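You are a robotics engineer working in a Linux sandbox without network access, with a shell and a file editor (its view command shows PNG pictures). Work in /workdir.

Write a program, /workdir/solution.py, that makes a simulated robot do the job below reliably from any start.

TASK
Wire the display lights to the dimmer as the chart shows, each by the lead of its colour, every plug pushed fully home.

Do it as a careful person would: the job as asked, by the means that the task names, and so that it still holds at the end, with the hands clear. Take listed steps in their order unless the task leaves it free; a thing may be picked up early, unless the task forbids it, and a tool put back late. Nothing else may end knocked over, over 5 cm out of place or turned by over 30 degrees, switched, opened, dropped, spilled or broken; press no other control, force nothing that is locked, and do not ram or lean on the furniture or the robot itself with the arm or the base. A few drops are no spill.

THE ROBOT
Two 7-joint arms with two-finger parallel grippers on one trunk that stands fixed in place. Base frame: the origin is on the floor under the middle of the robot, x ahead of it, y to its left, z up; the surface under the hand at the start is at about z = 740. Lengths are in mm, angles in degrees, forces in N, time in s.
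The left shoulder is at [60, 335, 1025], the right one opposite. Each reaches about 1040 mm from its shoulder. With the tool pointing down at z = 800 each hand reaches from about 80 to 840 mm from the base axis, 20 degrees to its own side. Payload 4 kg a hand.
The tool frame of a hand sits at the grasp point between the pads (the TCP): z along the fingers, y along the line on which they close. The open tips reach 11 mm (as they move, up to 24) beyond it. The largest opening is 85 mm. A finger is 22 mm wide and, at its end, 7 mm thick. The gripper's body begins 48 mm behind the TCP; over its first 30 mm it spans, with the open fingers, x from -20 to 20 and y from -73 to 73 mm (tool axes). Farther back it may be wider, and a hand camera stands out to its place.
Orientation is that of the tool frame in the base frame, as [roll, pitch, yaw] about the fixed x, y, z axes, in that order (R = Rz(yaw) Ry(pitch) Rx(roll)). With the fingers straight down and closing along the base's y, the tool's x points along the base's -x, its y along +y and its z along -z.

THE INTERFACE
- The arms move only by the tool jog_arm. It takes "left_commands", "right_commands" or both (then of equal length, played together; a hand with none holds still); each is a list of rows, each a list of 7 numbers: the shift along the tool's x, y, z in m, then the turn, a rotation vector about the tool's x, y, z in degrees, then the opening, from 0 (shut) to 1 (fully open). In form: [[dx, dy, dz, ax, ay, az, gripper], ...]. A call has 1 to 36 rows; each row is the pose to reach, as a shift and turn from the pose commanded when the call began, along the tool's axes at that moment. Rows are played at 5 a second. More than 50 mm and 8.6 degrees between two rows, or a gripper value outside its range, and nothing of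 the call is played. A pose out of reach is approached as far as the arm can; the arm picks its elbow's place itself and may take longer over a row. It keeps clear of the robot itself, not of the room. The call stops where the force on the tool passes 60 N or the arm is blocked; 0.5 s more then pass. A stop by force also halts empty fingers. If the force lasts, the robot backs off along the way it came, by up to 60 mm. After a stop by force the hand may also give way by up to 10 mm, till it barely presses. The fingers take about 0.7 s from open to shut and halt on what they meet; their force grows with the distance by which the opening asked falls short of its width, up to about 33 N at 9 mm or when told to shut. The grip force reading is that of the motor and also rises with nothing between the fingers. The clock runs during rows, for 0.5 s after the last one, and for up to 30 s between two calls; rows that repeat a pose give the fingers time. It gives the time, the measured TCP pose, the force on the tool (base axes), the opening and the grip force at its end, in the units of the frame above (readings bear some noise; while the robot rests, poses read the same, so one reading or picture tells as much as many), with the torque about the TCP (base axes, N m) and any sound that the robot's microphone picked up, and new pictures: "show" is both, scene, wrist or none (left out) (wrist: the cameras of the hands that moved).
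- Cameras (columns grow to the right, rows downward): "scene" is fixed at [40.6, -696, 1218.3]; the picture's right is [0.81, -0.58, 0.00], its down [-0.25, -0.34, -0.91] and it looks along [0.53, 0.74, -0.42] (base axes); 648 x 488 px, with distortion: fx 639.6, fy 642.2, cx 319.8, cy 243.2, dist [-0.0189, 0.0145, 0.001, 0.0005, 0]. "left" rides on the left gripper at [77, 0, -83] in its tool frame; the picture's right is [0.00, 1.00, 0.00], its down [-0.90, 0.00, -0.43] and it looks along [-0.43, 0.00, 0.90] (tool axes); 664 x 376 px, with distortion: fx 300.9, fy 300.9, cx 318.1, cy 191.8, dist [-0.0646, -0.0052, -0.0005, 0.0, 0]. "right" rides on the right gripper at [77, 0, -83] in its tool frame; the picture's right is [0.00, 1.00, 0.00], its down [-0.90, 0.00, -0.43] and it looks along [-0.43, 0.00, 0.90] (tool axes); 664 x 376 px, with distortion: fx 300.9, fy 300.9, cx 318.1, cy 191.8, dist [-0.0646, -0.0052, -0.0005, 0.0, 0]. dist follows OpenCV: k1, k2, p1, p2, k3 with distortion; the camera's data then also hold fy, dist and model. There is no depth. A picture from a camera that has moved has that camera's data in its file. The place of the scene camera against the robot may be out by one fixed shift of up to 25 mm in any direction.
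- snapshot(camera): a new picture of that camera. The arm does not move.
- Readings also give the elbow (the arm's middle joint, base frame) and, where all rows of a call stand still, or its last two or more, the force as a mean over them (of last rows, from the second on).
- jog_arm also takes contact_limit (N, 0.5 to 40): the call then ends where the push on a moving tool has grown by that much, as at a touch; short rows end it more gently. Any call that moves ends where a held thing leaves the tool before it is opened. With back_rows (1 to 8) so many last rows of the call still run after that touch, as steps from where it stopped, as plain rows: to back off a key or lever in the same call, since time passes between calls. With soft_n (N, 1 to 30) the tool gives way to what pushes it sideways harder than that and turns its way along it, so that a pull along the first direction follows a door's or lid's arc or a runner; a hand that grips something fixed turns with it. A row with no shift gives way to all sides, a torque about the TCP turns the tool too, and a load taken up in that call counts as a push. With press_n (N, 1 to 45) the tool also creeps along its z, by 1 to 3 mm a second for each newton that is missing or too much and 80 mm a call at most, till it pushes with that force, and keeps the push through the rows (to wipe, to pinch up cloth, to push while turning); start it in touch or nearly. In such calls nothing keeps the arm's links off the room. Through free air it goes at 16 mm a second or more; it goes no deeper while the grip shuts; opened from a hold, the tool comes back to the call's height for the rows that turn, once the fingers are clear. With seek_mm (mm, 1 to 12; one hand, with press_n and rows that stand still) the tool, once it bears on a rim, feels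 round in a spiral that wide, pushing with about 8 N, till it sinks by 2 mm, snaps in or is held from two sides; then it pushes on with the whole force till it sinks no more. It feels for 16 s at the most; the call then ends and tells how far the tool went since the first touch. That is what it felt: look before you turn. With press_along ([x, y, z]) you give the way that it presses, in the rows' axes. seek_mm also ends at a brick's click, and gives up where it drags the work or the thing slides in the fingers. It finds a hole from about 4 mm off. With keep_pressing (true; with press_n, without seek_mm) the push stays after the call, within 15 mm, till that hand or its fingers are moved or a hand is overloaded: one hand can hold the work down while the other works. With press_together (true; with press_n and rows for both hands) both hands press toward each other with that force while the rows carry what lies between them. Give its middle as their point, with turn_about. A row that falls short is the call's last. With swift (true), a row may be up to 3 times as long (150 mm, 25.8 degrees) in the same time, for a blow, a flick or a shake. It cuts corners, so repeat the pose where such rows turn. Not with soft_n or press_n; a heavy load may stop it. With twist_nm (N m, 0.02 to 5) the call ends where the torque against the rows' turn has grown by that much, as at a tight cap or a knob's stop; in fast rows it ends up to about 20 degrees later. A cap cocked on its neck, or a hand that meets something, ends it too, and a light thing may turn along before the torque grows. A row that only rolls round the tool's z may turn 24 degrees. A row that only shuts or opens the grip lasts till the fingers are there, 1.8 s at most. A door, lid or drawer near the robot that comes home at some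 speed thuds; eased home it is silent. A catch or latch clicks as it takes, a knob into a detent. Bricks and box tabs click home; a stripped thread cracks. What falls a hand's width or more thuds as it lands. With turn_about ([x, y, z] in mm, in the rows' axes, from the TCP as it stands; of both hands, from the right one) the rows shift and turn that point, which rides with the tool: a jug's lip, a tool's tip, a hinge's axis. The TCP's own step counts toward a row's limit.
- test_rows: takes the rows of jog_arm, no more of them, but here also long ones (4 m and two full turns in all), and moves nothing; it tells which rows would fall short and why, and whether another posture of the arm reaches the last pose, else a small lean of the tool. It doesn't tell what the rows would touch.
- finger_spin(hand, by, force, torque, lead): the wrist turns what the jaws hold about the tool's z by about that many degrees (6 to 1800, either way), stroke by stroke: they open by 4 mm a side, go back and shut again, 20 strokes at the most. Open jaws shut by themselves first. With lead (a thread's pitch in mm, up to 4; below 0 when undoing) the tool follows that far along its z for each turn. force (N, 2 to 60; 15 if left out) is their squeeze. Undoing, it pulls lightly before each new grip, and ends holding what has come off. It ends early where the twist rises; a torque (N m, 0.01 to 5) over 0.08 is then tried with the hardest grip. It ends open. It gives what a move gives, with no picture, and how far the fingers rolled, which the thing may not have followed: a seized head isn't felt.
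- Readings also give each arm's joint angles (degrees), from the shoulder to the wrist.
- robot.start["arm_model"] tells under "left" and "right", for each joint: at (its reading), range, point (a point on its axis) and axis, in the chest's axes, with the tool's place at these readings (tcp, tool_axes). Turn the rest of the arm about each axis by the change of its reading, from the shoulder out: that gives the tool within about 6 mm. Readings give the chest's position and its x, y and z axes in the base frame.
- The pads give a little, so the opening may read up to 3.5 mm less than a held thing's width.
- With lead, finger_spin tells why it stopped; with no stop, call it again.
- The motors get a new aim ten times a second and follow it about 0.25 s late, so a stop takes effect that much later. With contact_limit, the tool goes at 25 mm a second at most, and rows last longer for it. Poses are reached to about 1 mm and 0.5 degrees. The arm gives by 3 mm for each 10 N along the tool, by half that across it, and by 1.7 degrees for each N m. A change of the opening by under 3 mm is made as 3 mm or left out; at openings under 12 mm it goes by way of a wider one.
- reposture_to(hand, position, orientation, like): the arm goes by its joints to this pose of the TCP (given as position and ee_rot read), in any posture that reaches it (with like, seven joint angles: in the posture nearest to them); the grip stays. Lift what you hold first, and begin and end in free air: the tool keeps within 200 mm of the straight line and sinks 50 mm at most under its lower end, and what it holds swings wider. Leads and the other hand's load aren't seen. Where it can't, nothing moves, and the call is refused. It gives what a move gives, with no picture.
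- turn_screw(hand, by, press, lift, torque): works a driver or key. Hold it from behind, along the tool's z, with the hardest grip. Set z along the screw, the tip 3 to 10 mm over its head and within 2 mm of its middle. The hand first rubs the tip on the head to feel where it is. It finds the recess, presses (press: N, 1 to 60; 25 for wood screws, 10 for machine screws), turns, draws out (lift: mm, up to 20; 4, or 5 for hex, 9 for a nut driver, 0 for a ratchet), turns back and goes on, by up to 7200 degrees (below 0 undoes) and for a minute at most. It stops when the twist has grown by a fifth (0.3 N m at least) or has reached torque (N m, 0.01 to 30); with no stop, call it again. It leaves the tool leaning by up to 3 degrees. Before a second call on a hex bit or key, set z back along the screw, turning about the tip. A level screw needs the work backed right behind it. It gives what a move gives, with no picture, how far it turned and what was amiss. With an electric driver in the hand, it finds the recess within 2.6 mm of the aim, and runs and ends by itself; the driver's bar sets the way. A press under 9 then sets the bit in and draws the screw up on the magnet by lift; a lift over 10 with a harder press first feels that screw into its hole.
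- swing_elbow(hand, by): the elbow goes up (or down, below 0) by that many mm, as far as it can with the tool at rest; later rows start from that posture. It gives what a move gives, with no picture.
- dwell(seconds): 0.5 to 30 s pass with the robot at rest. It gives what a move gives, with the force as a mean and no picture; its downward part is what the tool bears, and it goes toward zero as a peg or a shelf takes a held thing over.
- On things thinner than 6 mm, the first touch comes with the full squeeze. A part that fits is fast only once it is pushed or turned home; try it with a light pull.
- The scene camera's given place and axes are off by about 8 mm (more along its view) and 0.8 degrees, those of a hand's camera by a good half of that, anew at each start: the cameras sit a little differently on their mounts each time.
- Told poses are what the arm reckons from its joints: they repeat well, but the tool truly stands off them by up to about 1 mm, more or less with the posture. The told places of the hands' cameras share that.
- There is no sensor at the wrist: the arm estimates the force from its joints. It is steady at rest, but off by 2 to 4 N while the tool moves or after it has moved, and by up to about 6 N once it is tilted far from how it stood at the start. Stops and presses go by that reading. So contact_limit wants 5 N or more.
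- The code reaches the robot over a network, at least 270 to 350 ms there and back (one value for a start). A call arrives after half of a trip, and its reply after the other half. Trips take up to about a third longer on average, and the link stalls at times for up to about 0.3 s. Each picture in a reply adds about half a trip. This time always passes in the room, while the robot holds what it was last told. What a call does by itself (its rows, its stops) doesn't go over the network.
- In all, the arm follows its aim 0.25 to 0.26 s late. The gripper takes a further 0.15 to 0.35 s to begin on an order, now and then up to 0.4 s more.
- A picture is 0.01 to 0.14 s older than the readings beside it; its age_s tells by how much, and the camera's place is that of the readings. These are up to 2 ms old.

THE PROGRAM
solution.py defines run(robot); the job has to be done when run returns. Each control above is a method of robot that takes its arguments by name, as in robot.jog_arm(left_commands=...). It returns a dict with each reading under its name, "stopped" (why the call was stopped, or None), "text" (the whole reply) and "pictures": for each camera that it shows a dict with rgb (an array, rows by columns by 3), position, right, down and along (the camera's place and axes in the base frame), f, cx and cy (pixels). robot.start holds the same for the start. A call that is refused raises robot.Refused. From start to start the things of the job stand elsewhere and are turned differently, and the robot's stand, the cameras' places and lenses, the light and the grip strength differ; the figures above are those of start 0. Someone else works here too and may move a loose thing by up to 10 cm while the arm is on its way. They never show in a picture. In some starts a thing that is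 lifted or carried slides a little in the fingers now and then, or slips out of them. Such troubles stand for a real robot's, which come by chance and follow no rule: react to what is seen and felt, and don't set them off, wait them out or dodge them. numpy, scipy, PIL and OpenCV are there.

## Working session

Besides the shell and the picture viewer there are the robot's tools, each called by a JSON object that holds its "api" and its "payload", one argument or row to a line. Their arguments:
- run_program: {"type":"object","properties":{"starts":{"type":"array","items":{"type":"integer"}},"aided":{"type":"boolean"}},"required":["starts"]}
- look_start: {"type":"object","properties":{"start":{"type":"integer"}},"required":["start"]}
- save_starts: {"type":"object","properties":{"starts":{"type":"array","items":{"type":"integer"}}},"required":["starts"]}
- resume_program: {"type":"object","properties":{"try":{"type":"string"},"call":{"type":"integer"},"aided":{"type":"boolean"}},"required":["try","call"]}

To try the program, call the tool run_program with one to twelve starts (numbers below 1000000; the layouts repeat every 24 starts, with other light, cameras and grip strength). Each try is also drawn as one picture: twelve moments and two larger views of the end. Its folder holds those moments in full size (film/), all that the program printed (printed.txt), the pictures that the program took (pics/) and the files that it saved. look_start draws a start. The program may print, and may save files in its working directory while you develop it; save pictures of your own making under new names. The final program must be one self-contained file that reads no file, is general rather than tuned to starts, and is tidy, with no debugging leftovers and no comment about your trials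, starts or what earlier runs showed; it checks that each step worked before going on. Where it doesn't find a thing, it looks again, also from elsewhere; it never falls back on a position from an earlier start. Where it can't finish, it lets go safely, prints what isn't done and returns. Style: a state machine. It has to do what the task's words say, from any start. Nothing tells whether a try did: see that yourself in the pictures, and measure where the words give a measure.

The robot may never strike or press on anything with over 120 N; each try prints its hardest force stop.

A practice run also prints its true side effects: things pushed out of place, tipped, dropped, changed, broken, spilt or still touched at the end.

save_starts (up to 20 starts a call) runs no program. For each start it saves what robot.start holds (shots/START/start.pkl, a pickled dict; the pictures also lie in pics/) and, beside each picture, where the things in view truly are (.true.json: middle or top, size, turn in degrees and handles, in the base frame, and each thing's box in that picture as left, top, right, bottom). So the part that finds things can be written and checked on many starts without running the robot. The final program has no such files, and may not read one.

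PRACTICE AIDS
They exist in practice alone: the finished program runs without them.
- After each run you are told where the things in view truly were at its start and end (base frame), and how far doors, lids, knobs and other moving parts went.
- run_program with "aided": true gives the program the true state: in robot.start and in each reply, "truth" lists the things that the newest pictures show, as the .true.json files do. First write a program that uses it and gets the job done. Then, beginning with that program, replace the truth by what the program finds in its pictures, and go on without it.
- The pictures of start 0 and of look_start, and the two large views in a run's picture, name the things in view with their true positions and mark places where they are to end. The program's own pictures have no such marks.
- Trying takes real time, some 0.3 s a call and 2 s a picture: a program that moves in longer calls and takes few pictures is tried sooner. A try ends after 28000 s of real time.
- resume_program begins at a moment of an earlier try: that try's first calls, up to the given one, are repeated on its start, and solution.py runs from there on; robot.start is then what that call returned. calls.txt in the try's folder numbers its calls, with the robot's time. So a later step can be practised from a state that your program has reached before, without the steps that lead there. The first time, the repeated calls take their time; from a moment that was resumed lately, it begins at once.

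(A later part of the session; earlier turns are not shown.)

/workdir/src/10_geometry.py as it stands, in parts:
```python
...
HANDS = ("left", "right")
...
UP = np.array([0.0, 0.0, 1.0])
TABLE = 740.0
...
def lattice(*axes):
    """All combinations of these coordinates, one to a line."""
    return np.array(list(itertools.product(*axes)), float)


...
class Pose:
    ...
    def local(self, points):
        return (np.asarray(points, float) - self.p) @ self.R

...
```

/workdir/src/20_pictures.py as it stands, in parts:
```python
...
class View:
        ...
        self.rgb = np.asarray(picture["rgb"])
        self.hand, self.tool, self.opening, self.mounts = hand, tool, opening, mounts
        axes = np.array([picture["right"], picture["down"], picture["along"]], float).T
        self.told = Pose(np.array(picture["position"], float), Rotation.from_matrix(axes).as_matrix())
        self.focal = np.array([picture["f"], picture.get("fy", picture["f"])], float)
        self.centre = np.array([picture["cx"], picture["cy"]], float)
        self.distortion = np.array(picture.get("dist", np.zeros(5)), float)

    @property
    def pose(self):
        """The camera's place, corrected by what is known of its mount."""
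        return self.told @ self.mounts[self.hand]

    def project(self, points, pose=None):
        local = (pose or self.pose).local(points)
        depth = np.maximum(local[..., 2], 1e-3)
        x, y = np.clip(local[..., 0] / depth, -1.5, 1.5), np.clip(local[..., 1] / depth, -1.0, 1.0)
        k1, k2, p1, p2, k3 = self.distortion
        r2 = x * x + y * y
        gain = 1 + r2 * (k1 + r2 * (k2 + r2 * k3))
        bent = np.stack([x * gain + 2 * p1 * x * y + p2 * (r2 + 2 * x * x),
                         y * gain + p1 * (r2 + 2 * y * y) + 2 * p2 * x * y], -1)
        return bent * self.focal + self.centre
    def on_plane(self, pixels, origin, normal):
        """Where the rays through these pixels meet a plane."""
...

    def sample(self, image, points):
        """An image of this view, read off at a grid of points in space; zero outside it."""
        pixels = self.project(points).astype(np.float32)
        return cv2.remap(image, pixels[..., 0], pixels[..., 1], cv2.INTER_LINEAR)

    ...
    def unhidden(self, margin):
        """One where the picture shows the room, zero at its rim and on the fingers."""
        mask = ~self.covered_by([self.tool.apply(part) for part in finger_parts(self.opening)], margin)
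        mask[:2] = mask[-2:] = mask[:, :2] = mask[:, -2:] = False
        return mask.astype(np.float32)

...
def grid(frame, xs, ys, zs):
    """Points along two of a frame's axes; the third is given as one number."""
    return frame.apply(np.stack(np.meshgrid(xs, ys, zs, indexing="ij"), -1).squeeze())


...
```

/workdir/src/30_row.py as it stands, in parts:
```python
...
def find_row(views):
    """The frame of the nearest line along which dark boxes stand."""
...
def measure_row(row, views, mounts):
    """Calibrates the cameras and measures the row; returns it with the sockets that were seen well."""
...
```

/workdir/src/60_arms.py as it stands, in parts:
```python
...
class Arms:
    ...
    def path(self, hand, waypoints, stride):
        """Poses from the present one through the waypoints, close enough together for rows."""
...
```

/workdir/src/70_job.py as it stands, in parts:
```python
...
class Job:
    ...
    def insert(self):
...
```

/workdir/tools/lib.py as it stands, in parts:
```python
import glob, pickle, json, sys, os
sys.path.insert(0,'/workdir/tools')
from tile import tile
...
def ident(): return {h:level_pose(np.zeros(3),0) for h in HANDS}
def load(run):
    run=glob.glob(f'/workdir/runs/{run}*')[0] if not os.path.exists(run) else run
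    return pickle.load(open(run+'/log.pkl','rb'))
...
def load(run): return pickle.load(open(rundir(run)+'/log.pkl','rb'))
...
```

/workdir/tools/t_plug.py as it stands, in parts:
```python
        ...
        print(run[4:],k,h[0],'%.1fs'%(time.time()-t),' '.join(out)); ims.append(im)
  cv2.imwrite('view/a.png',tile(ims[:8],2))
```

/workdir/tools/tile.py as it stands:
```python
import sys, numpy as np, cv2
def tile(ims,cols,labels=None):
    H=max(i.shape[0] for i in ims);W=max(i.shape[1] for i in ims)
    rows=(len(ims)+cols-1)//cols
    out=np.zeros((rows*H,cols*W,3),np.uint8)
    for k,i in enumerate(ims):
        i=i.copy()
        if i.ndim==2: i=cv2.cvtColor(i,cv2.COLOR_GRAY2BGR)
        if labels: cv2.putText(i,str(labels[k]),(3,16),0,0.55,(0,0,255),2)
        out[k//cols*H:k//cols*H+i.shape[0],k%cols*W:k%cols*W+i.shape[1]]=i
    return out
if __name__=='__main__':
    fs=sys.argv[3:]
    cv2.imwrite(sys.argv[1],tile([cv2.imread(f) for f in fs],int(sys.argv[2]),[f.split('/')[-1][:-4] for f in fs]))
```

```bash
cd /workdir && cat > src/35_chart.py <<'E'
# ---------------------------------------------------------------------------
# The chart. Each of its four lines has a bar in a lead's colour, between the
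# number of a dimmer socket and the name of a light. These are matched with
# the lettering over the sockets.
# ---------------------------------------------------------------------------

def bar_ends(share):
    """The two ends, the chart's left one first, of the largest level bar in a colour's share of a picture."""
    count, labels, stats, _ = cv2.connectedComponentsWithStats((share > 0.4).astype(np.uint8))
    bars = [k for k in range(1, count) if stats[k, 2] > max(50, 2.2 * stats[k, 3]) and stats[k, 4] > 3 * stats[k, 2]]
    if not bars:
        return None
    y, x = np.nonzero(labels == max(bars, key=lambda k: stats[k, 4]))
    ends = np.array([x.max(), x.min()], float)
    return np.c_[ends, np.polyval(np.polyfit(x, y, 1), ends)]


def chart_lines(view, row):
    """For each line of the chart, from the top: its colour, and a straightened picture of it, left to right."""
    behind = view.unhidden(3) * (row.local(view.table_points)[..., 0] > 130)
    ends = {colour: bar_ends(view.colours[colour] * behind) for colour in view.colours if colour != "black"}
    if any(found is None for found in ends.values()):
        return []
    colours, readings = sorted(ends, key=lambda colour: -ends[colour][:, 1].mean()), []
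    for gap in range(4):
        order = colours[:gap] + ["black"] + colours[gap:]
        corners = lattice([order.index(colour) for colour in colours], (0, 1))[:, ::-1]
        pixels = np.concatenate([ends[colour] for colour in colours])
        matrix = cv2.findHomography(corners, pixels)[0]
        if matrix is None:
            continue
        miss = np.abs(cv2.perspectiveTransform(corners[None], matrix)[0] - pixels).mean()
        strips = [cv2.warpPerspective(view.grey, matrix @ [[1 / 150, 0, -1.0], [0, 1 / 50, line - 0.6], [0, 0, 1]],
                                      (450, 60), flags=cv2.INTER_LINEAR | cv2.WARP_INVERSE_MAP) for line in range(4)]
        black = strips[gap][18:42, 170:280].min(0).max() / (np.median(strips[gap][:, 170:280]) + 0.01)
        readings.append((miss / 4 + black, list(zip(order, strips))))
    flaw, lines = min(readings, key=lambda reading: reading[0], default=(1.0, []))
    return lines if flaw < 0.85 else []


def lettering(socket, row, half_width):
    """The writing over a socket, dark on pale, from the view that faces it best."""
    view = min((view for view, _ in socket.sightings), key=lambda view: abs(row.local(view.pose.p)[1] - socket.along))
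    ys = socket.along + np.arange(half_width, -half_width, -0.5)
    writing, bare = (view.sample(view.grey, grid(row, 0.0, ys, zs)).T for zs in (np.arange(57.0, 38.0, -0.5), (35, 36)))
    return writing if writing.mean() < bare.mean() else -writing


def resemblance(writing, picture):
    """How well this writing, at whatever size, is found in a picture."""
    sizes = [(round(writing.shape[1] * scale), round(writing.shape[0] * scale * aspect))
             for scale in np.geomspace(0.45, 1.25, 20) for aspect in (0.8, 0.9, 1.0, 1.12, 1.25)]
    return max(cv2.matchTemplate(picture, cv2.resize(writing, size, interpolation=cv2.INTER_AREA),
                                 cv2.TM_CCOEFF_NORMED).max()
               for size in sizes if size[0] < picture.shape[1] and size[1] < picture.shape[0])


def read_wiring(view, row, sockets):
    """The dimmer's and the light's socket for each colour, and how well the worst name matched."""
    first = min(range(5), key=lambda k: sockets[k].along - sockets[k + 3].along)
    dimmer, lights = sockets[first:first + 4], sockets[:first] + sockets[first + 4:]
    lines = chart_lines(view, row)
    if not lines:
        return {}, 0.0
    numbers = np.array([[resemblance(lettering(socket, row, 7.0), strip[:, 116:148]) for socket in dimmer]
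                        for _, strip in lines]) + 0.3 * np.eye(4)
    names = np.array([[resemblance(lettering(socket, row, 29.0), strip[:, 300:]) for socket in lights]
                      for _, strip in lines])
    orders, each = list(itertools.permutations(range(4))), np.arange(4)
    choices = [(a, b) for a in orders for b in orders if all(dimmer[i].kind == lights[j].kind for i, j in zip(a, b))]
    if not choices:
        return {}, 0.0
    a, b = max(choices, key=lambda choice: numbers[each, choice[0]].sum() + names[each, choice[1]].sum())
    return {colour: (dimmer[i], lights[j]) for (colour, _), i, j in zip(lines, a, b)}, float(names[each, b].min())


E
python - <<'E'
p=open('/workdir/src/20_pictures.py').read()
p=p.replace('''    def sample(self, image, points):''','''    @property
    def table_points(self):
        """For each pixel, where its ray meets the plane of the table."""
        pixels = np.moveaxis(np.mgrid[:self.rgb.shape[0], :self.rgb.shape[1]][::-1], 0, -1)
        return self.on_plane(pixels, UP * TABLE, UP)

    def sample(self, image, points):''')
open('/workdir/src/20_pictures.py','w').write(p)
E
cat > /tmp/a.py <<'E'
import sys; sys.path.insert(0,'/workdir/tools')
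from lib import *
import time
ims=[]
for run in ['009_start8','009_start15','009_start18','009_start20','009_start21']:
    L=load(run); m=ident()
    row=find_row([view(L[4],h,m) for h in HANDS])
    V=[view(L[k],'left',m) for k in range(6,13)]+[view(L[k],'right',m) for k in range(15,22)]
    row,S=measure_row(row,V,m)
    for k,h in ((13,'left'),(22,'right')):
        v=view(L[k],h,m); t=time.time(); w,q=read_wiring(v,row,S)
        print(run,h,{c:(S.index(a),S.index(b)) for c,(a,b) in w.items()},round(q,2),round(time.time()-t,1))
        lines=chart_lines(v,row)
        if lines:
            print('  names',np.array([[resemblance(lettering(S[i],row,29.),s[:,300:]) for i in (6,0,7,1)] for _,s in lines]).round(2).tolist())
            print('  digit',np.array([[resemblance(lettering(S[i],row,7.),s[:,116:148]) for i in (2,3,4,5)] for _,s in lines]).astype(float).round(2).tolist())
            ims.append(np.clip(np.vstack([s for _,s in lines])*200,0,255).astype(np.uint8))
cv2.imwrite('view/a.png',tile(ims[:9],3))
E
sed -i 's/\.round(2)\.tolist())$/.astype(float).round(2).tolist())/' /tmp/a.py; python /tmp/a.py
```

```text
009_start8 left {'red': (2, 6), 'blue': (3, 0), 'yellow': (4, 7), 'black': (5, 1)} 0.88 1.0
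  names [[0.93, 0.56, 0.67, 0.71], [0.51, 0.97, 0.62, 0.45], [0.54, 0.58, 0.95, 0.54], [0.67, 0.52, 0.56, 0.88]]
  digit [[0.94, 0.58, 0.75, 0.79], [0.82, 0.84, 0.72, 0.77], [0.87, 0.7, 0.85, 0.85], [0.74, 0.62, 0.63, 0.94]]
009_start8 right {'red': (2, 6), 'blue': (3, 0), 'yellow': (4, 7), 'black': (5, 1)} 0.88 1.1
  names [[0.92, 0.56, 0.71, 0.73], [0.52, 0.96, 0.62, 0.45], [0.55, 0.59, 0.96, 0.55], [0.7, 0.53, 0.55, 0.88]]
  digit [[0.78, 0.59, 0.72, 0.76], [0.84, 0.85, 0.74, 0.79], [0.86, 0.68, 0.86, 0.84], [0.72, 0.63, 0.65, 0.93]]
009_start15 left {'red': (2, 6), 'blue': (3, 0), 'yellow': (4, 7), 'black': (5, 1)} 0.9 1.0
  names [[0.93, 0.55, 0.67, 0.71], [0.5, 0.96, 0.56, 0.43], [0.53, 0.57, 0.95, 0.53], [0.66, 0.51, 0.52, 0.9]]
  digit [[0.96, 0.59, 0.66, 0.76], [0.81, 0.85, 0.69, 0.72], [0.88, 0.7, 0.83, 0.82], [0.74, 0.61, 0.6, 0.88]]
009_start15 right {'red': (2, 6), 'blue': (3, 0), 'yellow': (4, 7), 'black': (5, 1)} 0.91 1.1
  names [[0.93, 0.55, 0.69, 0.69], [0.5, 0.98, 0.58, 0.42], [0.51, 0.56, 0.95, 0.53], [0.66, 0.52, 0.5, 0.91]]
  digit [[0.97, 0.61, 0.66, 0.75], [0.79, 0.87, 0.69, 0.72], [0.88, 0.7, 0.84, 0.83], [0.7, 0.6, 0.59, 0.92]]
009_start18 left {'red': (2, 6), 'blue': (3, 0), 'yellow': (4, 7), 'black': (5, 1)} 0.9 1.0
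  names [[0.9, 0.58, 0.65, 0.77], [0.53, 0.95, 0.59, 0.48], [0.55, 0.61, 0.96, 0.59], [0.66, 0.53, 0.52, 0.9]]
  digit [[0.96, 0.61, 0.68, 0.8], [0.86, 0.84, 0.67, 0.78], [0.9, 0.72, 0.77, 0.83], [0.74, 0.59, 0.59, 0.89]]
009_start18 right {'red': (2, 6), 'blue': (3, 0), 'yellow': (4, 7), 'black': (5, 1)} 0.93 0.9
  names [[0.93, 0.57, 0.69, 0.74], [0.52, 0.96, 0.6, 0.45], [0.53, 0.6, 0.98, 0.53], [0.66, 0.55, 0.54, 0.93]]
  digit [[0.96, 0.62, 0.72, 0.77], [0.84, 0.89, 0.7, 0.77], [0.91, 0.76, 0.85, 0.85], [0.7, 0.62, 0.6, 0.91]]
009_start20 left {'red': (2, 6), 'blue': (3, 0), 'yellow': (4, 7), 'black': (5, 1)} 0.89 1.3
  names [[0.91, 0.56, 0.66, 0.74], [0.54, 0.96, 0.63, 0.49], [0.56, 0.61, 0.96, 0.64], [0.68, 0.56, 0.56, 0.89]]
  digit [[0.96, 0.6, 0.7, 0.78], [0.86, 0.83, 0.69, 0.77], [0.89, 0.7, 0.81, 0.85], [0.73, 0.62, 0.6, 0.89]]
009_start20 right {'red': (2, 6), 'blue': (3, 0), 'yellow': (4, 7), 'black': (5, 1)} 0.93 0.9
  names [[0.94, 0.59, 0.7, 0.74], [0.53, 0.94, 0.61, 0.43], [0.55, 0.61, 0.96, 0.6], [0.68, 0.56, 0.57, 0.93]]
  digit [[0.96, 0.57, 0.69, 0.78], [0.84, 0.86, 0.72, 0.78], [0.87, 0.69, 0.86, 0.84], [0.77, 0.62, 0.63, 0.91]]
009_start21 left {'red': (2, 6), 'blue': (3, 0), 'yellow': (4, 7), 'black': (5, 1)} 0.88 1.0
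  names [[0.93, 0.57, 0.68, 0.73], [0.52, 0.91, 0.6, 0.46], [0.54, 0.57, 0.92, 0.58], [0.66, 0.55, 0.56, 0.88]]
  digit [[0.6, 0.59, 0.68, 0.77], [0.58, 0.87, 0.7, 0.75], [0.6, 0.7, 0.84, 0.83], [0.5, 0.59, 0.64, 0.91]]
009_start21 right {'red': (2, 6), 'blue': (3, 0), 'yellow': (4, 7), 'black': (5, 1)} 0.9 1.1
  names [[0.92, 0.56, 0.67, 0.72], [0.53, 0.93, 0.6, 0.46], [0.54, 0.58, 0.93, 0.55], [0.67, 0.55, 0.58, 0.9]]
  digit [[0.59, 0.61, 0.7, 0.77], [0.57, 0.87, 0.7, 0.71], [0.61, 0.73, 0.85, 0.84], [0.49, 0.62, 0.62, 0.96]]
```

View /workdir/view/a.png

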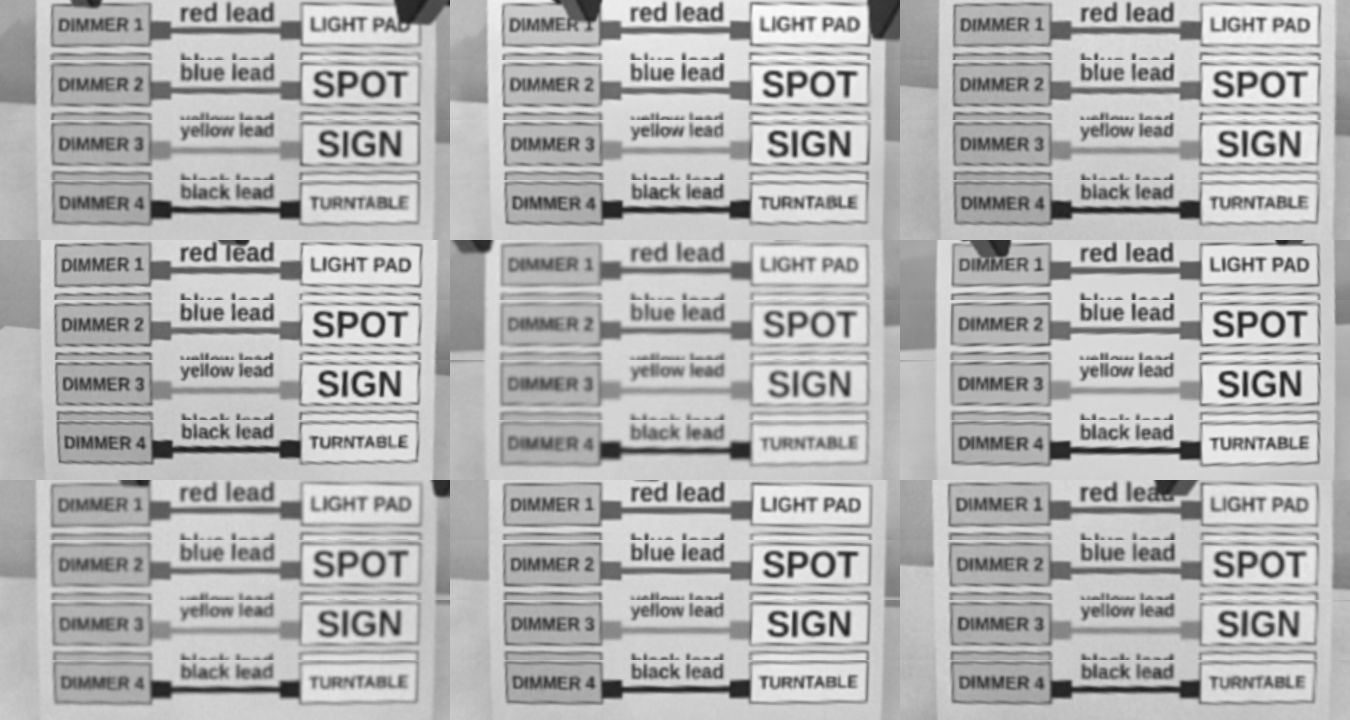

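```bash
cd /workdir && ls -la . src dev tools runs && cat src/10_geometry.py src/20_pictures.py
```

```text
.:
total 100
drwxr-xr-x 10 agent agent  4096 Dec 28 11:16 .
drwxr-xr-x 22 root  root   4096 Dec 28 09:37 ..
drwxr-xr-x  2 agent agent  4096 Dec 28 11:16 dev
drwxr-xr-x  2 agent agent  4096 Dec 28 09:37 pics
drwxr-xr-x 21 agent agent  4096 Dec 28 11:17 runs
drwxr-xr-x 26 agent agent  4096 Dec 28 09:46 shots
-rw-r--r--  1 agent agent 53729 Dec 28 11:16 solution.py
drwxr-xr-x  2 agent agent  4096 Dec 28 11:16 src
drwxr-xr-x  3 agent agent  4096 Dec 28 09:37 start0
drwxr-xr-x  2 agent agent  4096 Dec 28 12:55 tools
drwxr-xr-x  2 agent agent  4096 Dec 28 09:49 view

dev:
total 52
drwxr-xr-x  2 agent agent 4096 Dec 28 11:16 .
drwxr-xr-x 10 agent agent 4096 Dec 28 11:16 ..
-rw-r--r--  1 agent agent 4275 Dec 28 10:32 base.py
-rw-r--r--  1 agent agent  732 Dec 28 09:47 ex1.py
-rw-r--r--  1 agent agent 1000 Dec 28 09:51 ex2.py
-rw-r--r--  1 agent agent  840 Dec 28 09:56 ex3.py
-rw-r--r--  1 agent agent  319 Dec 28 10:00 ex4.py
-rw-r--r--  1 agent agent 1384 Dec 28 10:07 ex5.py
-rw-r--r--  1 agent agent 1524 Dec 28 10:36 ex6.py
-rw-r--r--  1 agent agent  747 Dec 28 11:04 ex7.py
-rw-r--r--  1 agent agent  280 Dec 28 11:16 main.py
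-rw-r--r--  1 agent agent 1152 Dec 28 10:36 recorder.py

runs:
total 84
drwxr-xr-x 21 agent agent 4096 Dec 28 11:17 .
drwxr-xr-x 10 agent agent 4096 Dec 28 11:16 ..
drwxr-xr-x  3 agent agent 4096 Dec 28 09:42 002_start1
drwxr-xr-x  4 agent agent 4096 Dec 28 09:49 004_start0
drwxr-xr-x  4 agent agent 4096 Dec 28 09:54 005_start0
drwxr-xr-x  4 agent agent 4096 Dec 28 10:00 006_start0
drwxr-xr-x  4 agent agent 4096 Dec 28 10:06 007_start0
drwxr-xr-x  4 agent agent 4096 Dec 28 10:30 008_start0
drwxr-xr-x  4 agent agent 4096 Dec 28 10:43 009_start15
drwxr-xr-x  4 agent agent 4096 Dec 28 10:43 009_start18
drwxr-xr-x  4 agent agent 4096 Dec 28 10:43 009_start20
drwxr-xr-x  4 agent agent 4096 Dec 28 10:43 009_start21
drwxr-xr-x  4 agent agent 4096 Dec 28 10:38 009_start3
drwxr-xr-x  4 agent agent 4096 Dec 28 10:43 009_start8
drwxr-xr-x  4 agent agent 4096 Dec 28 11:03 010_start13
drwxr-xr-x  4 agent agent 4096 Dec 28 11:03 010_start3
drwxr-xr-x  4 agent agent 4096 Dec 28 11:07 011_start20
drwxr-xr-x  4 agent agent 4096 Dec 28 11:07 011_start3
drwxr-xr-x  4 agent agent 4096 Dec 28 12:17 012_start0
drwxr-xr-x  4 agent agent 4096 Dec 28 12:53 012_start21
drwxr-xr-x  4 agent agent 4096 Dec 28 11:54 012_start8

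src:
total 84
drwxr-xr-x  2 agent agent  4096 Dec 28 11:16 .
drwxr-xr-x 10 agent agent  4096 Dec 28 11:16 ..
-rw-r--r--  1 agent agent  5056 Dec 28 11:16 10_geometry.py
-rw-r--r--  1 agent agent  5376 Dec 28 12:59 20_pictures.py
-rw-r--r--  1 agent agent  8894 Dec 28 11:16 30_row.py
-rw-r--r--  1 agent agent  4569 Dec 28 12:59 35_chart.py
-rw-r--r--  1 agent agent  7360 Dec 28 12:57 40_plugs.py
-rw-r--r--  1 agent agent  6226 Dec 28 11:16 50_planning.py
-rw-r--r--  1 agent agent  4575 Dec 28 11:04 60_arms.py
-rw-r--r--  1 agent agent 15488 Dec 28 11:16 70_job.py

tools:
total 44
drwxr-xr-x  2 agent agent 4096 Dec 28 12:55 .
drwxr-xr-x 10 agent agent 4096 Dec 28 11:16 ..
-rw-r--r--  1 agent agent 2588 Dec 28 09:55 cal0.py
-rw-r--r--  1 agent agent 1691 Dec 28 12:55 lib.py
-rwxr-xr-x  1 agent agent  144 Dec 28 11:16 mk.sh
-rw-r--r--  1 agent agent  384 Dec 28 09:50 rect.py
-rw-r--r--  1 agent agent  674 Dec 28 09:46 sheet.py
-rw-r--r--  1 agent agent  892 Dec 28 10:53 t_cal.py
-rw-r--r--  1 agent agent 1373 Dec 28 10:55 t_plug.py
-rw-r--r--  1 agent agent  640 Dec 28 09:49 tile.py
-rw-r--r--  1 agent agent  323 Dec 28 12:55 times.py
import itertools
from collections import Counter
from dataclasses import dataclass, field, replace
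from functools import cached_property, lru_cache

import cv2
import numpy as np
from scipy import ndimage
from scipy.optimize import least_squares, linear_sum_assignment
from scipy.spatial.transform import Rotation

# ---------------------------------------------------------------------------
# Geometry. Lengths are in mm, angles in degrees, forces in N.
# ---------------------------------------------------------------------------

HANDS = ("left", "right")
SIDE = {"left": 1.0, "right": -1.0}
OTHER = {"left": "right", "right": "left"}
UP = np.array([0.0, 0.0, 1.0])
TABLE = 740.0
FULL_OPENING = 85.0
SHOULDER = np.array([60.0, 335.0, 1025.0])
WRIST_BEHIND_TCP = 309.0
REACH = (270.0, 715.0)              # from shoulder to wrist, well short of the arm's ends
WRIST_MIDDLE, WRIST_RANGE = 45.0, 150.0     # the wrist turns this far to both sides of an inward heading
CAMERA_AT = np.array([77.0, 0.0, -83.0])


def turn(axis, angle):
    return Rotation.from_euler(axis, angle, degrees=True).as_matrix()


def wrap(angle):
    return (angle + 180.0) % 360.0 - 180.0


def heading(yaw):
    return turn("z", yaw)[:, 0]


def lattice(*axes):
    """All combinations of these coordinates, one to a line."""
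    return np.array(list(itertools.product(*axes)), float)


def box(x, y, z):
    """The eight corners of a box, given its three ranges."""
    return lattice(x, y, z)


@dataclass(frozen=True)
class Pose:
    p: np.ndarray
    R: np.ndarray

    def __matmul__(self, other):
        return Pose(self.apply(other.p), self.R @ other.R)

    def apply(self, points):
        return np.asarray(points, float) @ self.R.T + self.p

    def local(self, points):
        return (np.asarray(points, float) - self.p) @ self.R

    def inverse(self):
        return Pose(-self.p @ self.R, self.R.T)

    def shifted(self, by):
        return Pose(self.p + by, self.R)

    def at_height(self, z):
        return self.shifted(UP * (z - self.p[2]))

    def nudged(self, step):
        """This pose after a shift and a turn, both in its own axes."""
        return self @ Pose(np.array(step[:3], float), Rotation.from_rotvec(step[3:], degrees=True).as_matrix())

    def step_to(self, other):
        change = self.inverse() @ other
        return np.r_[change.p, Rotation.from_matrix(change.R).as_rotvec(degrees=True)]

    @property
    def yaw(self):
        return float(np.degrees(np.arctan2(self.R[1, 0], self.R[0, 0])))


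def level_pose(position, yaw):
    return Pose(np.array(position, float), turn("z", yaw))


def tool_axes(yaw, lean=0.0, roll=0.0):
    """Fingers down and the camera behind, facing along yaw; lean swings the tips ahead."""
    return turn("z", yaw) @ turn("x", roll) @ turn("y", -lean) @ np.diag([-1.0, 1.0, -1.0])


def tool_yaw(pose):
    """The way that a tool faces, as in tool_axes."""
    return float(np.degrees(np.arctan2(-pose.R[0, 1], pose.R[1, 1])))


def camera_over(position, yaw, lean):
    """The tool's pose that puts its camera at this position."""
    axes = tool_axes(yaw, lean)
    return Pose(np.array(position, float) - axes @ CAMERA_AT, axes)


def shoulder_to_wrist(hand, pose):
    return pose.apply([0.0, 0.0, -WRIST_BEHIND_TCP]) - SHOULDER * [1.0, SIDE[hand], 1.0]


def facing(hand, pose):
    """The tool's yaw, counted the way round that this hand's wrist turns to it."""
    middle = -SIDE[hand] * WRIST_MIDDLE
    return middle + wrap(tool_yaw(pose) - middle)


def in_reach(hand, pose, spare=0.0):
    """Whether the arm reaches this pose, with so many mm and degrees to spare."""
    return (REACH[0] + spare <= np.linalg.norm(shoulder_to_wrist(hand, pose)) <= REACH[1] - spare
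            and abs(facing(hand, pose) + SIDE[hand] * WRIST_MIDDLE) <= WRIST_RANGE - spare)


def within_reach(hand, pose):
    """The nearest pose at the same height that the arm reaches with ease."""
    arm = shoulder_to_wrist(hand, pose)
    flat = np.hypot(arm[0], arm[1])
    least, most = np.sqrt(np.maximum(np.square(REACH) - arm[2] ** 2, 1.0))
    return pose.shifted(arm * [1.0, 1.0, 0.0] * (np.clip(flat, least + 1.0, most - 1.0) / flat - 1.0))


def tip_reach(opening):
    """How far the finger tips stand beyond the TCP; they swing on links 57 mm long."""
    return float(np.sqrt(57.1 ** 2 - (opening / 2 - 5.5) ** 2) - 32.7)


def finger_parts(opening):
    """The convex parts of both fingers, as corner points in the tool's axes."""
    pad, tip = opening / 2, tip_reach(opening)
    knuckle = box((-14, 14), (pad + 8, pad + 32), (tip - 58, tip - 47))
    parts = [box((-11, 11), (pad, pad + 7), (tip - 38, tip)),
             box((-8, 8), (pad + 7, pad + 14), (tip - 47, tip - 11)),
             np.r_[box((-14, 14), (pad + 2, pad + 16), (tip - 47, tip - 38)), knuckle],
             np.r_[box((-20, 20), (pad + 1, pad + 14), (tip - 56, tip - 45)), knuckle,
                   box((-20, 20), (6, 62 + opening / 8), (-85, -65))]]
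    return [part * [1, side, 1] for side in (1, -1) for part in parts]


# ---------------------------------------------------------------------------
# Pictures
# ---------------------------------------------------------------------------

class View:
    """One picture of a hand's camera, with the place from which it was taken."""

    def __init__(self, picture, hand, tool, opening, mounts):
        self.rgb = np.asarray(picture["rgb"])
        self.hand, self.tool, self.opening, self.mounts = hand, tool, opening, mounts
        axes = np.array([picture["right"], picture["down"], picture["along"]], float).T
        self.told = Pose(np.array(picture["position"], float), Rotation.from_matrix(axes).as_matrix())
        self.focal = np.array([picture["f"], picture.get("fy", picture["f"])], float)
        self.centre = np.array([picture["cx"], picture["cy"]], float)
        self.distortion = np.array(picture.get("dist", np.zeros(5)), float)

    @property
    def pose(self):
        """The camera's place, corrected by what is known of its mount."""
        return self.told @ self.mounts[self.hand]

    def project(self, points, pose=None):
        local = (pose or self.pose).local(points)
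        depth = np.maximum(local[..., 2], 1e-3)
        x, y = np.clip(local[..., 0] / depth, -1.5, 1.5), np.clip(local[..., 1] / depth, -1.0, 1.0)
        k1, k2, p1, p2, k3 = self.distortion
        r2 = x * x + y * y
        gain = 1 + r2 * (k1 + r2 * (k2 + r2 * k3))
        bent = np.stack([x * gain + 2 * p1 * x * y + p2 * (r2 + 2 * x * x),
                         y * gain + p1 * (r2 + 2 * y * y) + 2 * p2 * x * y], -1)
        return bent * self.focal + self.centre

    def on_plane(self, pixels, origin, normal):
        """Where the rays through these pixels meet a plane."""
        pixels = np.asarray(pixels, float)
        matrix = np.array([[self.focal[0], 0, self.centre[0]], [0, self.focal[1], self.centre[1]], [0, 0, 1]])
        flat = cv2.undistortPoints(pixels.reshape(-1, 1, 2), matrix, self.distortion).reshape(-1, 2)
        pose = self.pose
        rays = np.c_[flat, np.ones(len(flat))] @ pose.R.T
        points = pose.p + rays * (((origin - pose.p) @ normal) / (rays @ normal))[:, None]
        return points.reshape(pixels.shape[:-1] + (3,))

    @property
    def table_points(self):
        """For each pixel, where its ray meets the plane of the table."""
        pixels = np.moveaxis(np.mgrid[:self.rgb.shape[0], :self.rgb.shape[1]][::-1], 0, -1)
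        return self.on_plane(pixels, UP * TABLE, UP)

    def sample(self, image, points):
        """An image of this view, read off at a grid of points in space; zero outside it."""
        pixels = self.project(points).astype(np.float32)
        return cv2.remap(image, pixels[..., 0], pixels[..., 1], cv2.INTER_LINEAR)

    def covered_by(self, parts, margin=0):
        """The pixels that these convex parts cover."""
        mask = np.zeros(self.rgb.shape[:2], np.uint8)
        for part in parts:
            if self.pose.local(part)[:, 2].min() > 10:
                cv2.fillConvexPoly(mask, cv2.convexHull(np.round(self.project(part)).astype(np.int32)), 1)
        return cv2.dilate(mask, disc(margin)) > 0

    def unhidden(self, margin):
        """One where the picture shows the room, zero at its rim and on the fingers."""
        mask = ~self.covered_by([self.tool.apply(part) for part in finger_parts(self.opening)], margin)
        mask[:2] = mask[-2:] = mask[:, :2] = mask[:, -2:] = False
        return mask.astype(np.float32)

    @cached_property
    def balanced(self):
        """The picture, scaled so that the pale table top reads one in each channel."""
        image = cv2.GaussianBlur(self.rgb.astype(np.float32), (0, 0), 0.6)
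        pixels = image[:260:3, ::3].reshape(-1, 3)
        light = pixels.sum(1)
        low, high = np.percentile(light, [55, 92])
        return image / np.median(pixels[(light >= low) & (light <= high)], 0)

    @cached_property
    def grey(self):
        return self.balanced.mean(2)

    @cached_property
    def colours(self):
        """For each colour of lead, how much of each pixel it covers."""
        red, green, blue = np.moveaxis(self.balanced + 0.02, 2, 0)
        tints = {"red": (red - green) / (red + green), "blue": (blue - red) / (blue + red),
                 "yellow": (green - blue) / (green + blue)}
        shares = {colour: np.clip((tint - 0.05) / 0.34, 0, 1) for colour, tint in tints.items()}
        shares["red"] *= np.clip(1 - 2 * shares["yellow"], 0, 1)
        bright = self.balanced.max(2)
        ground = cv2.morphologyEx(cv2.blur(bright, (3, 3)), cv2.MORPH_CLOSE, np.ones((51, 51), np.uint8))
        shares["black"] = np.clip((0.72 - bright / (ground + 0.01)) / 0.38, 0, 1) * np.clip(1.3 - 2 * np.max([*shares.values()], 0), 0, 1)
        return shares


def disc(radius):
    return cv2.getStructuringElement(cv2.MORPH_ELLIPSE, (2 * int(radius) + 1,) * 2)


def grid(frame, xs, ys, zs):
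    """Points along two of a frame's axes; the third is given as one number."""
    return frame.apply(np.stack(np.meshgrid(xs, ys, zs, indexing="ij"), -1).squeeze())


def peak_offset(before, at, after):
    return 0.5 * (before - after) / min(before - 2 * at + after, -1e-9)


def peak(profile):
    """Where a profile is highest, to a fraction of a step."""
    k = 1 + int(np.argmax(profile[1:-1]))
    return k + float(np.clip(peak_offset(*profile[k - 1:k + 2]), -1, 1))
```

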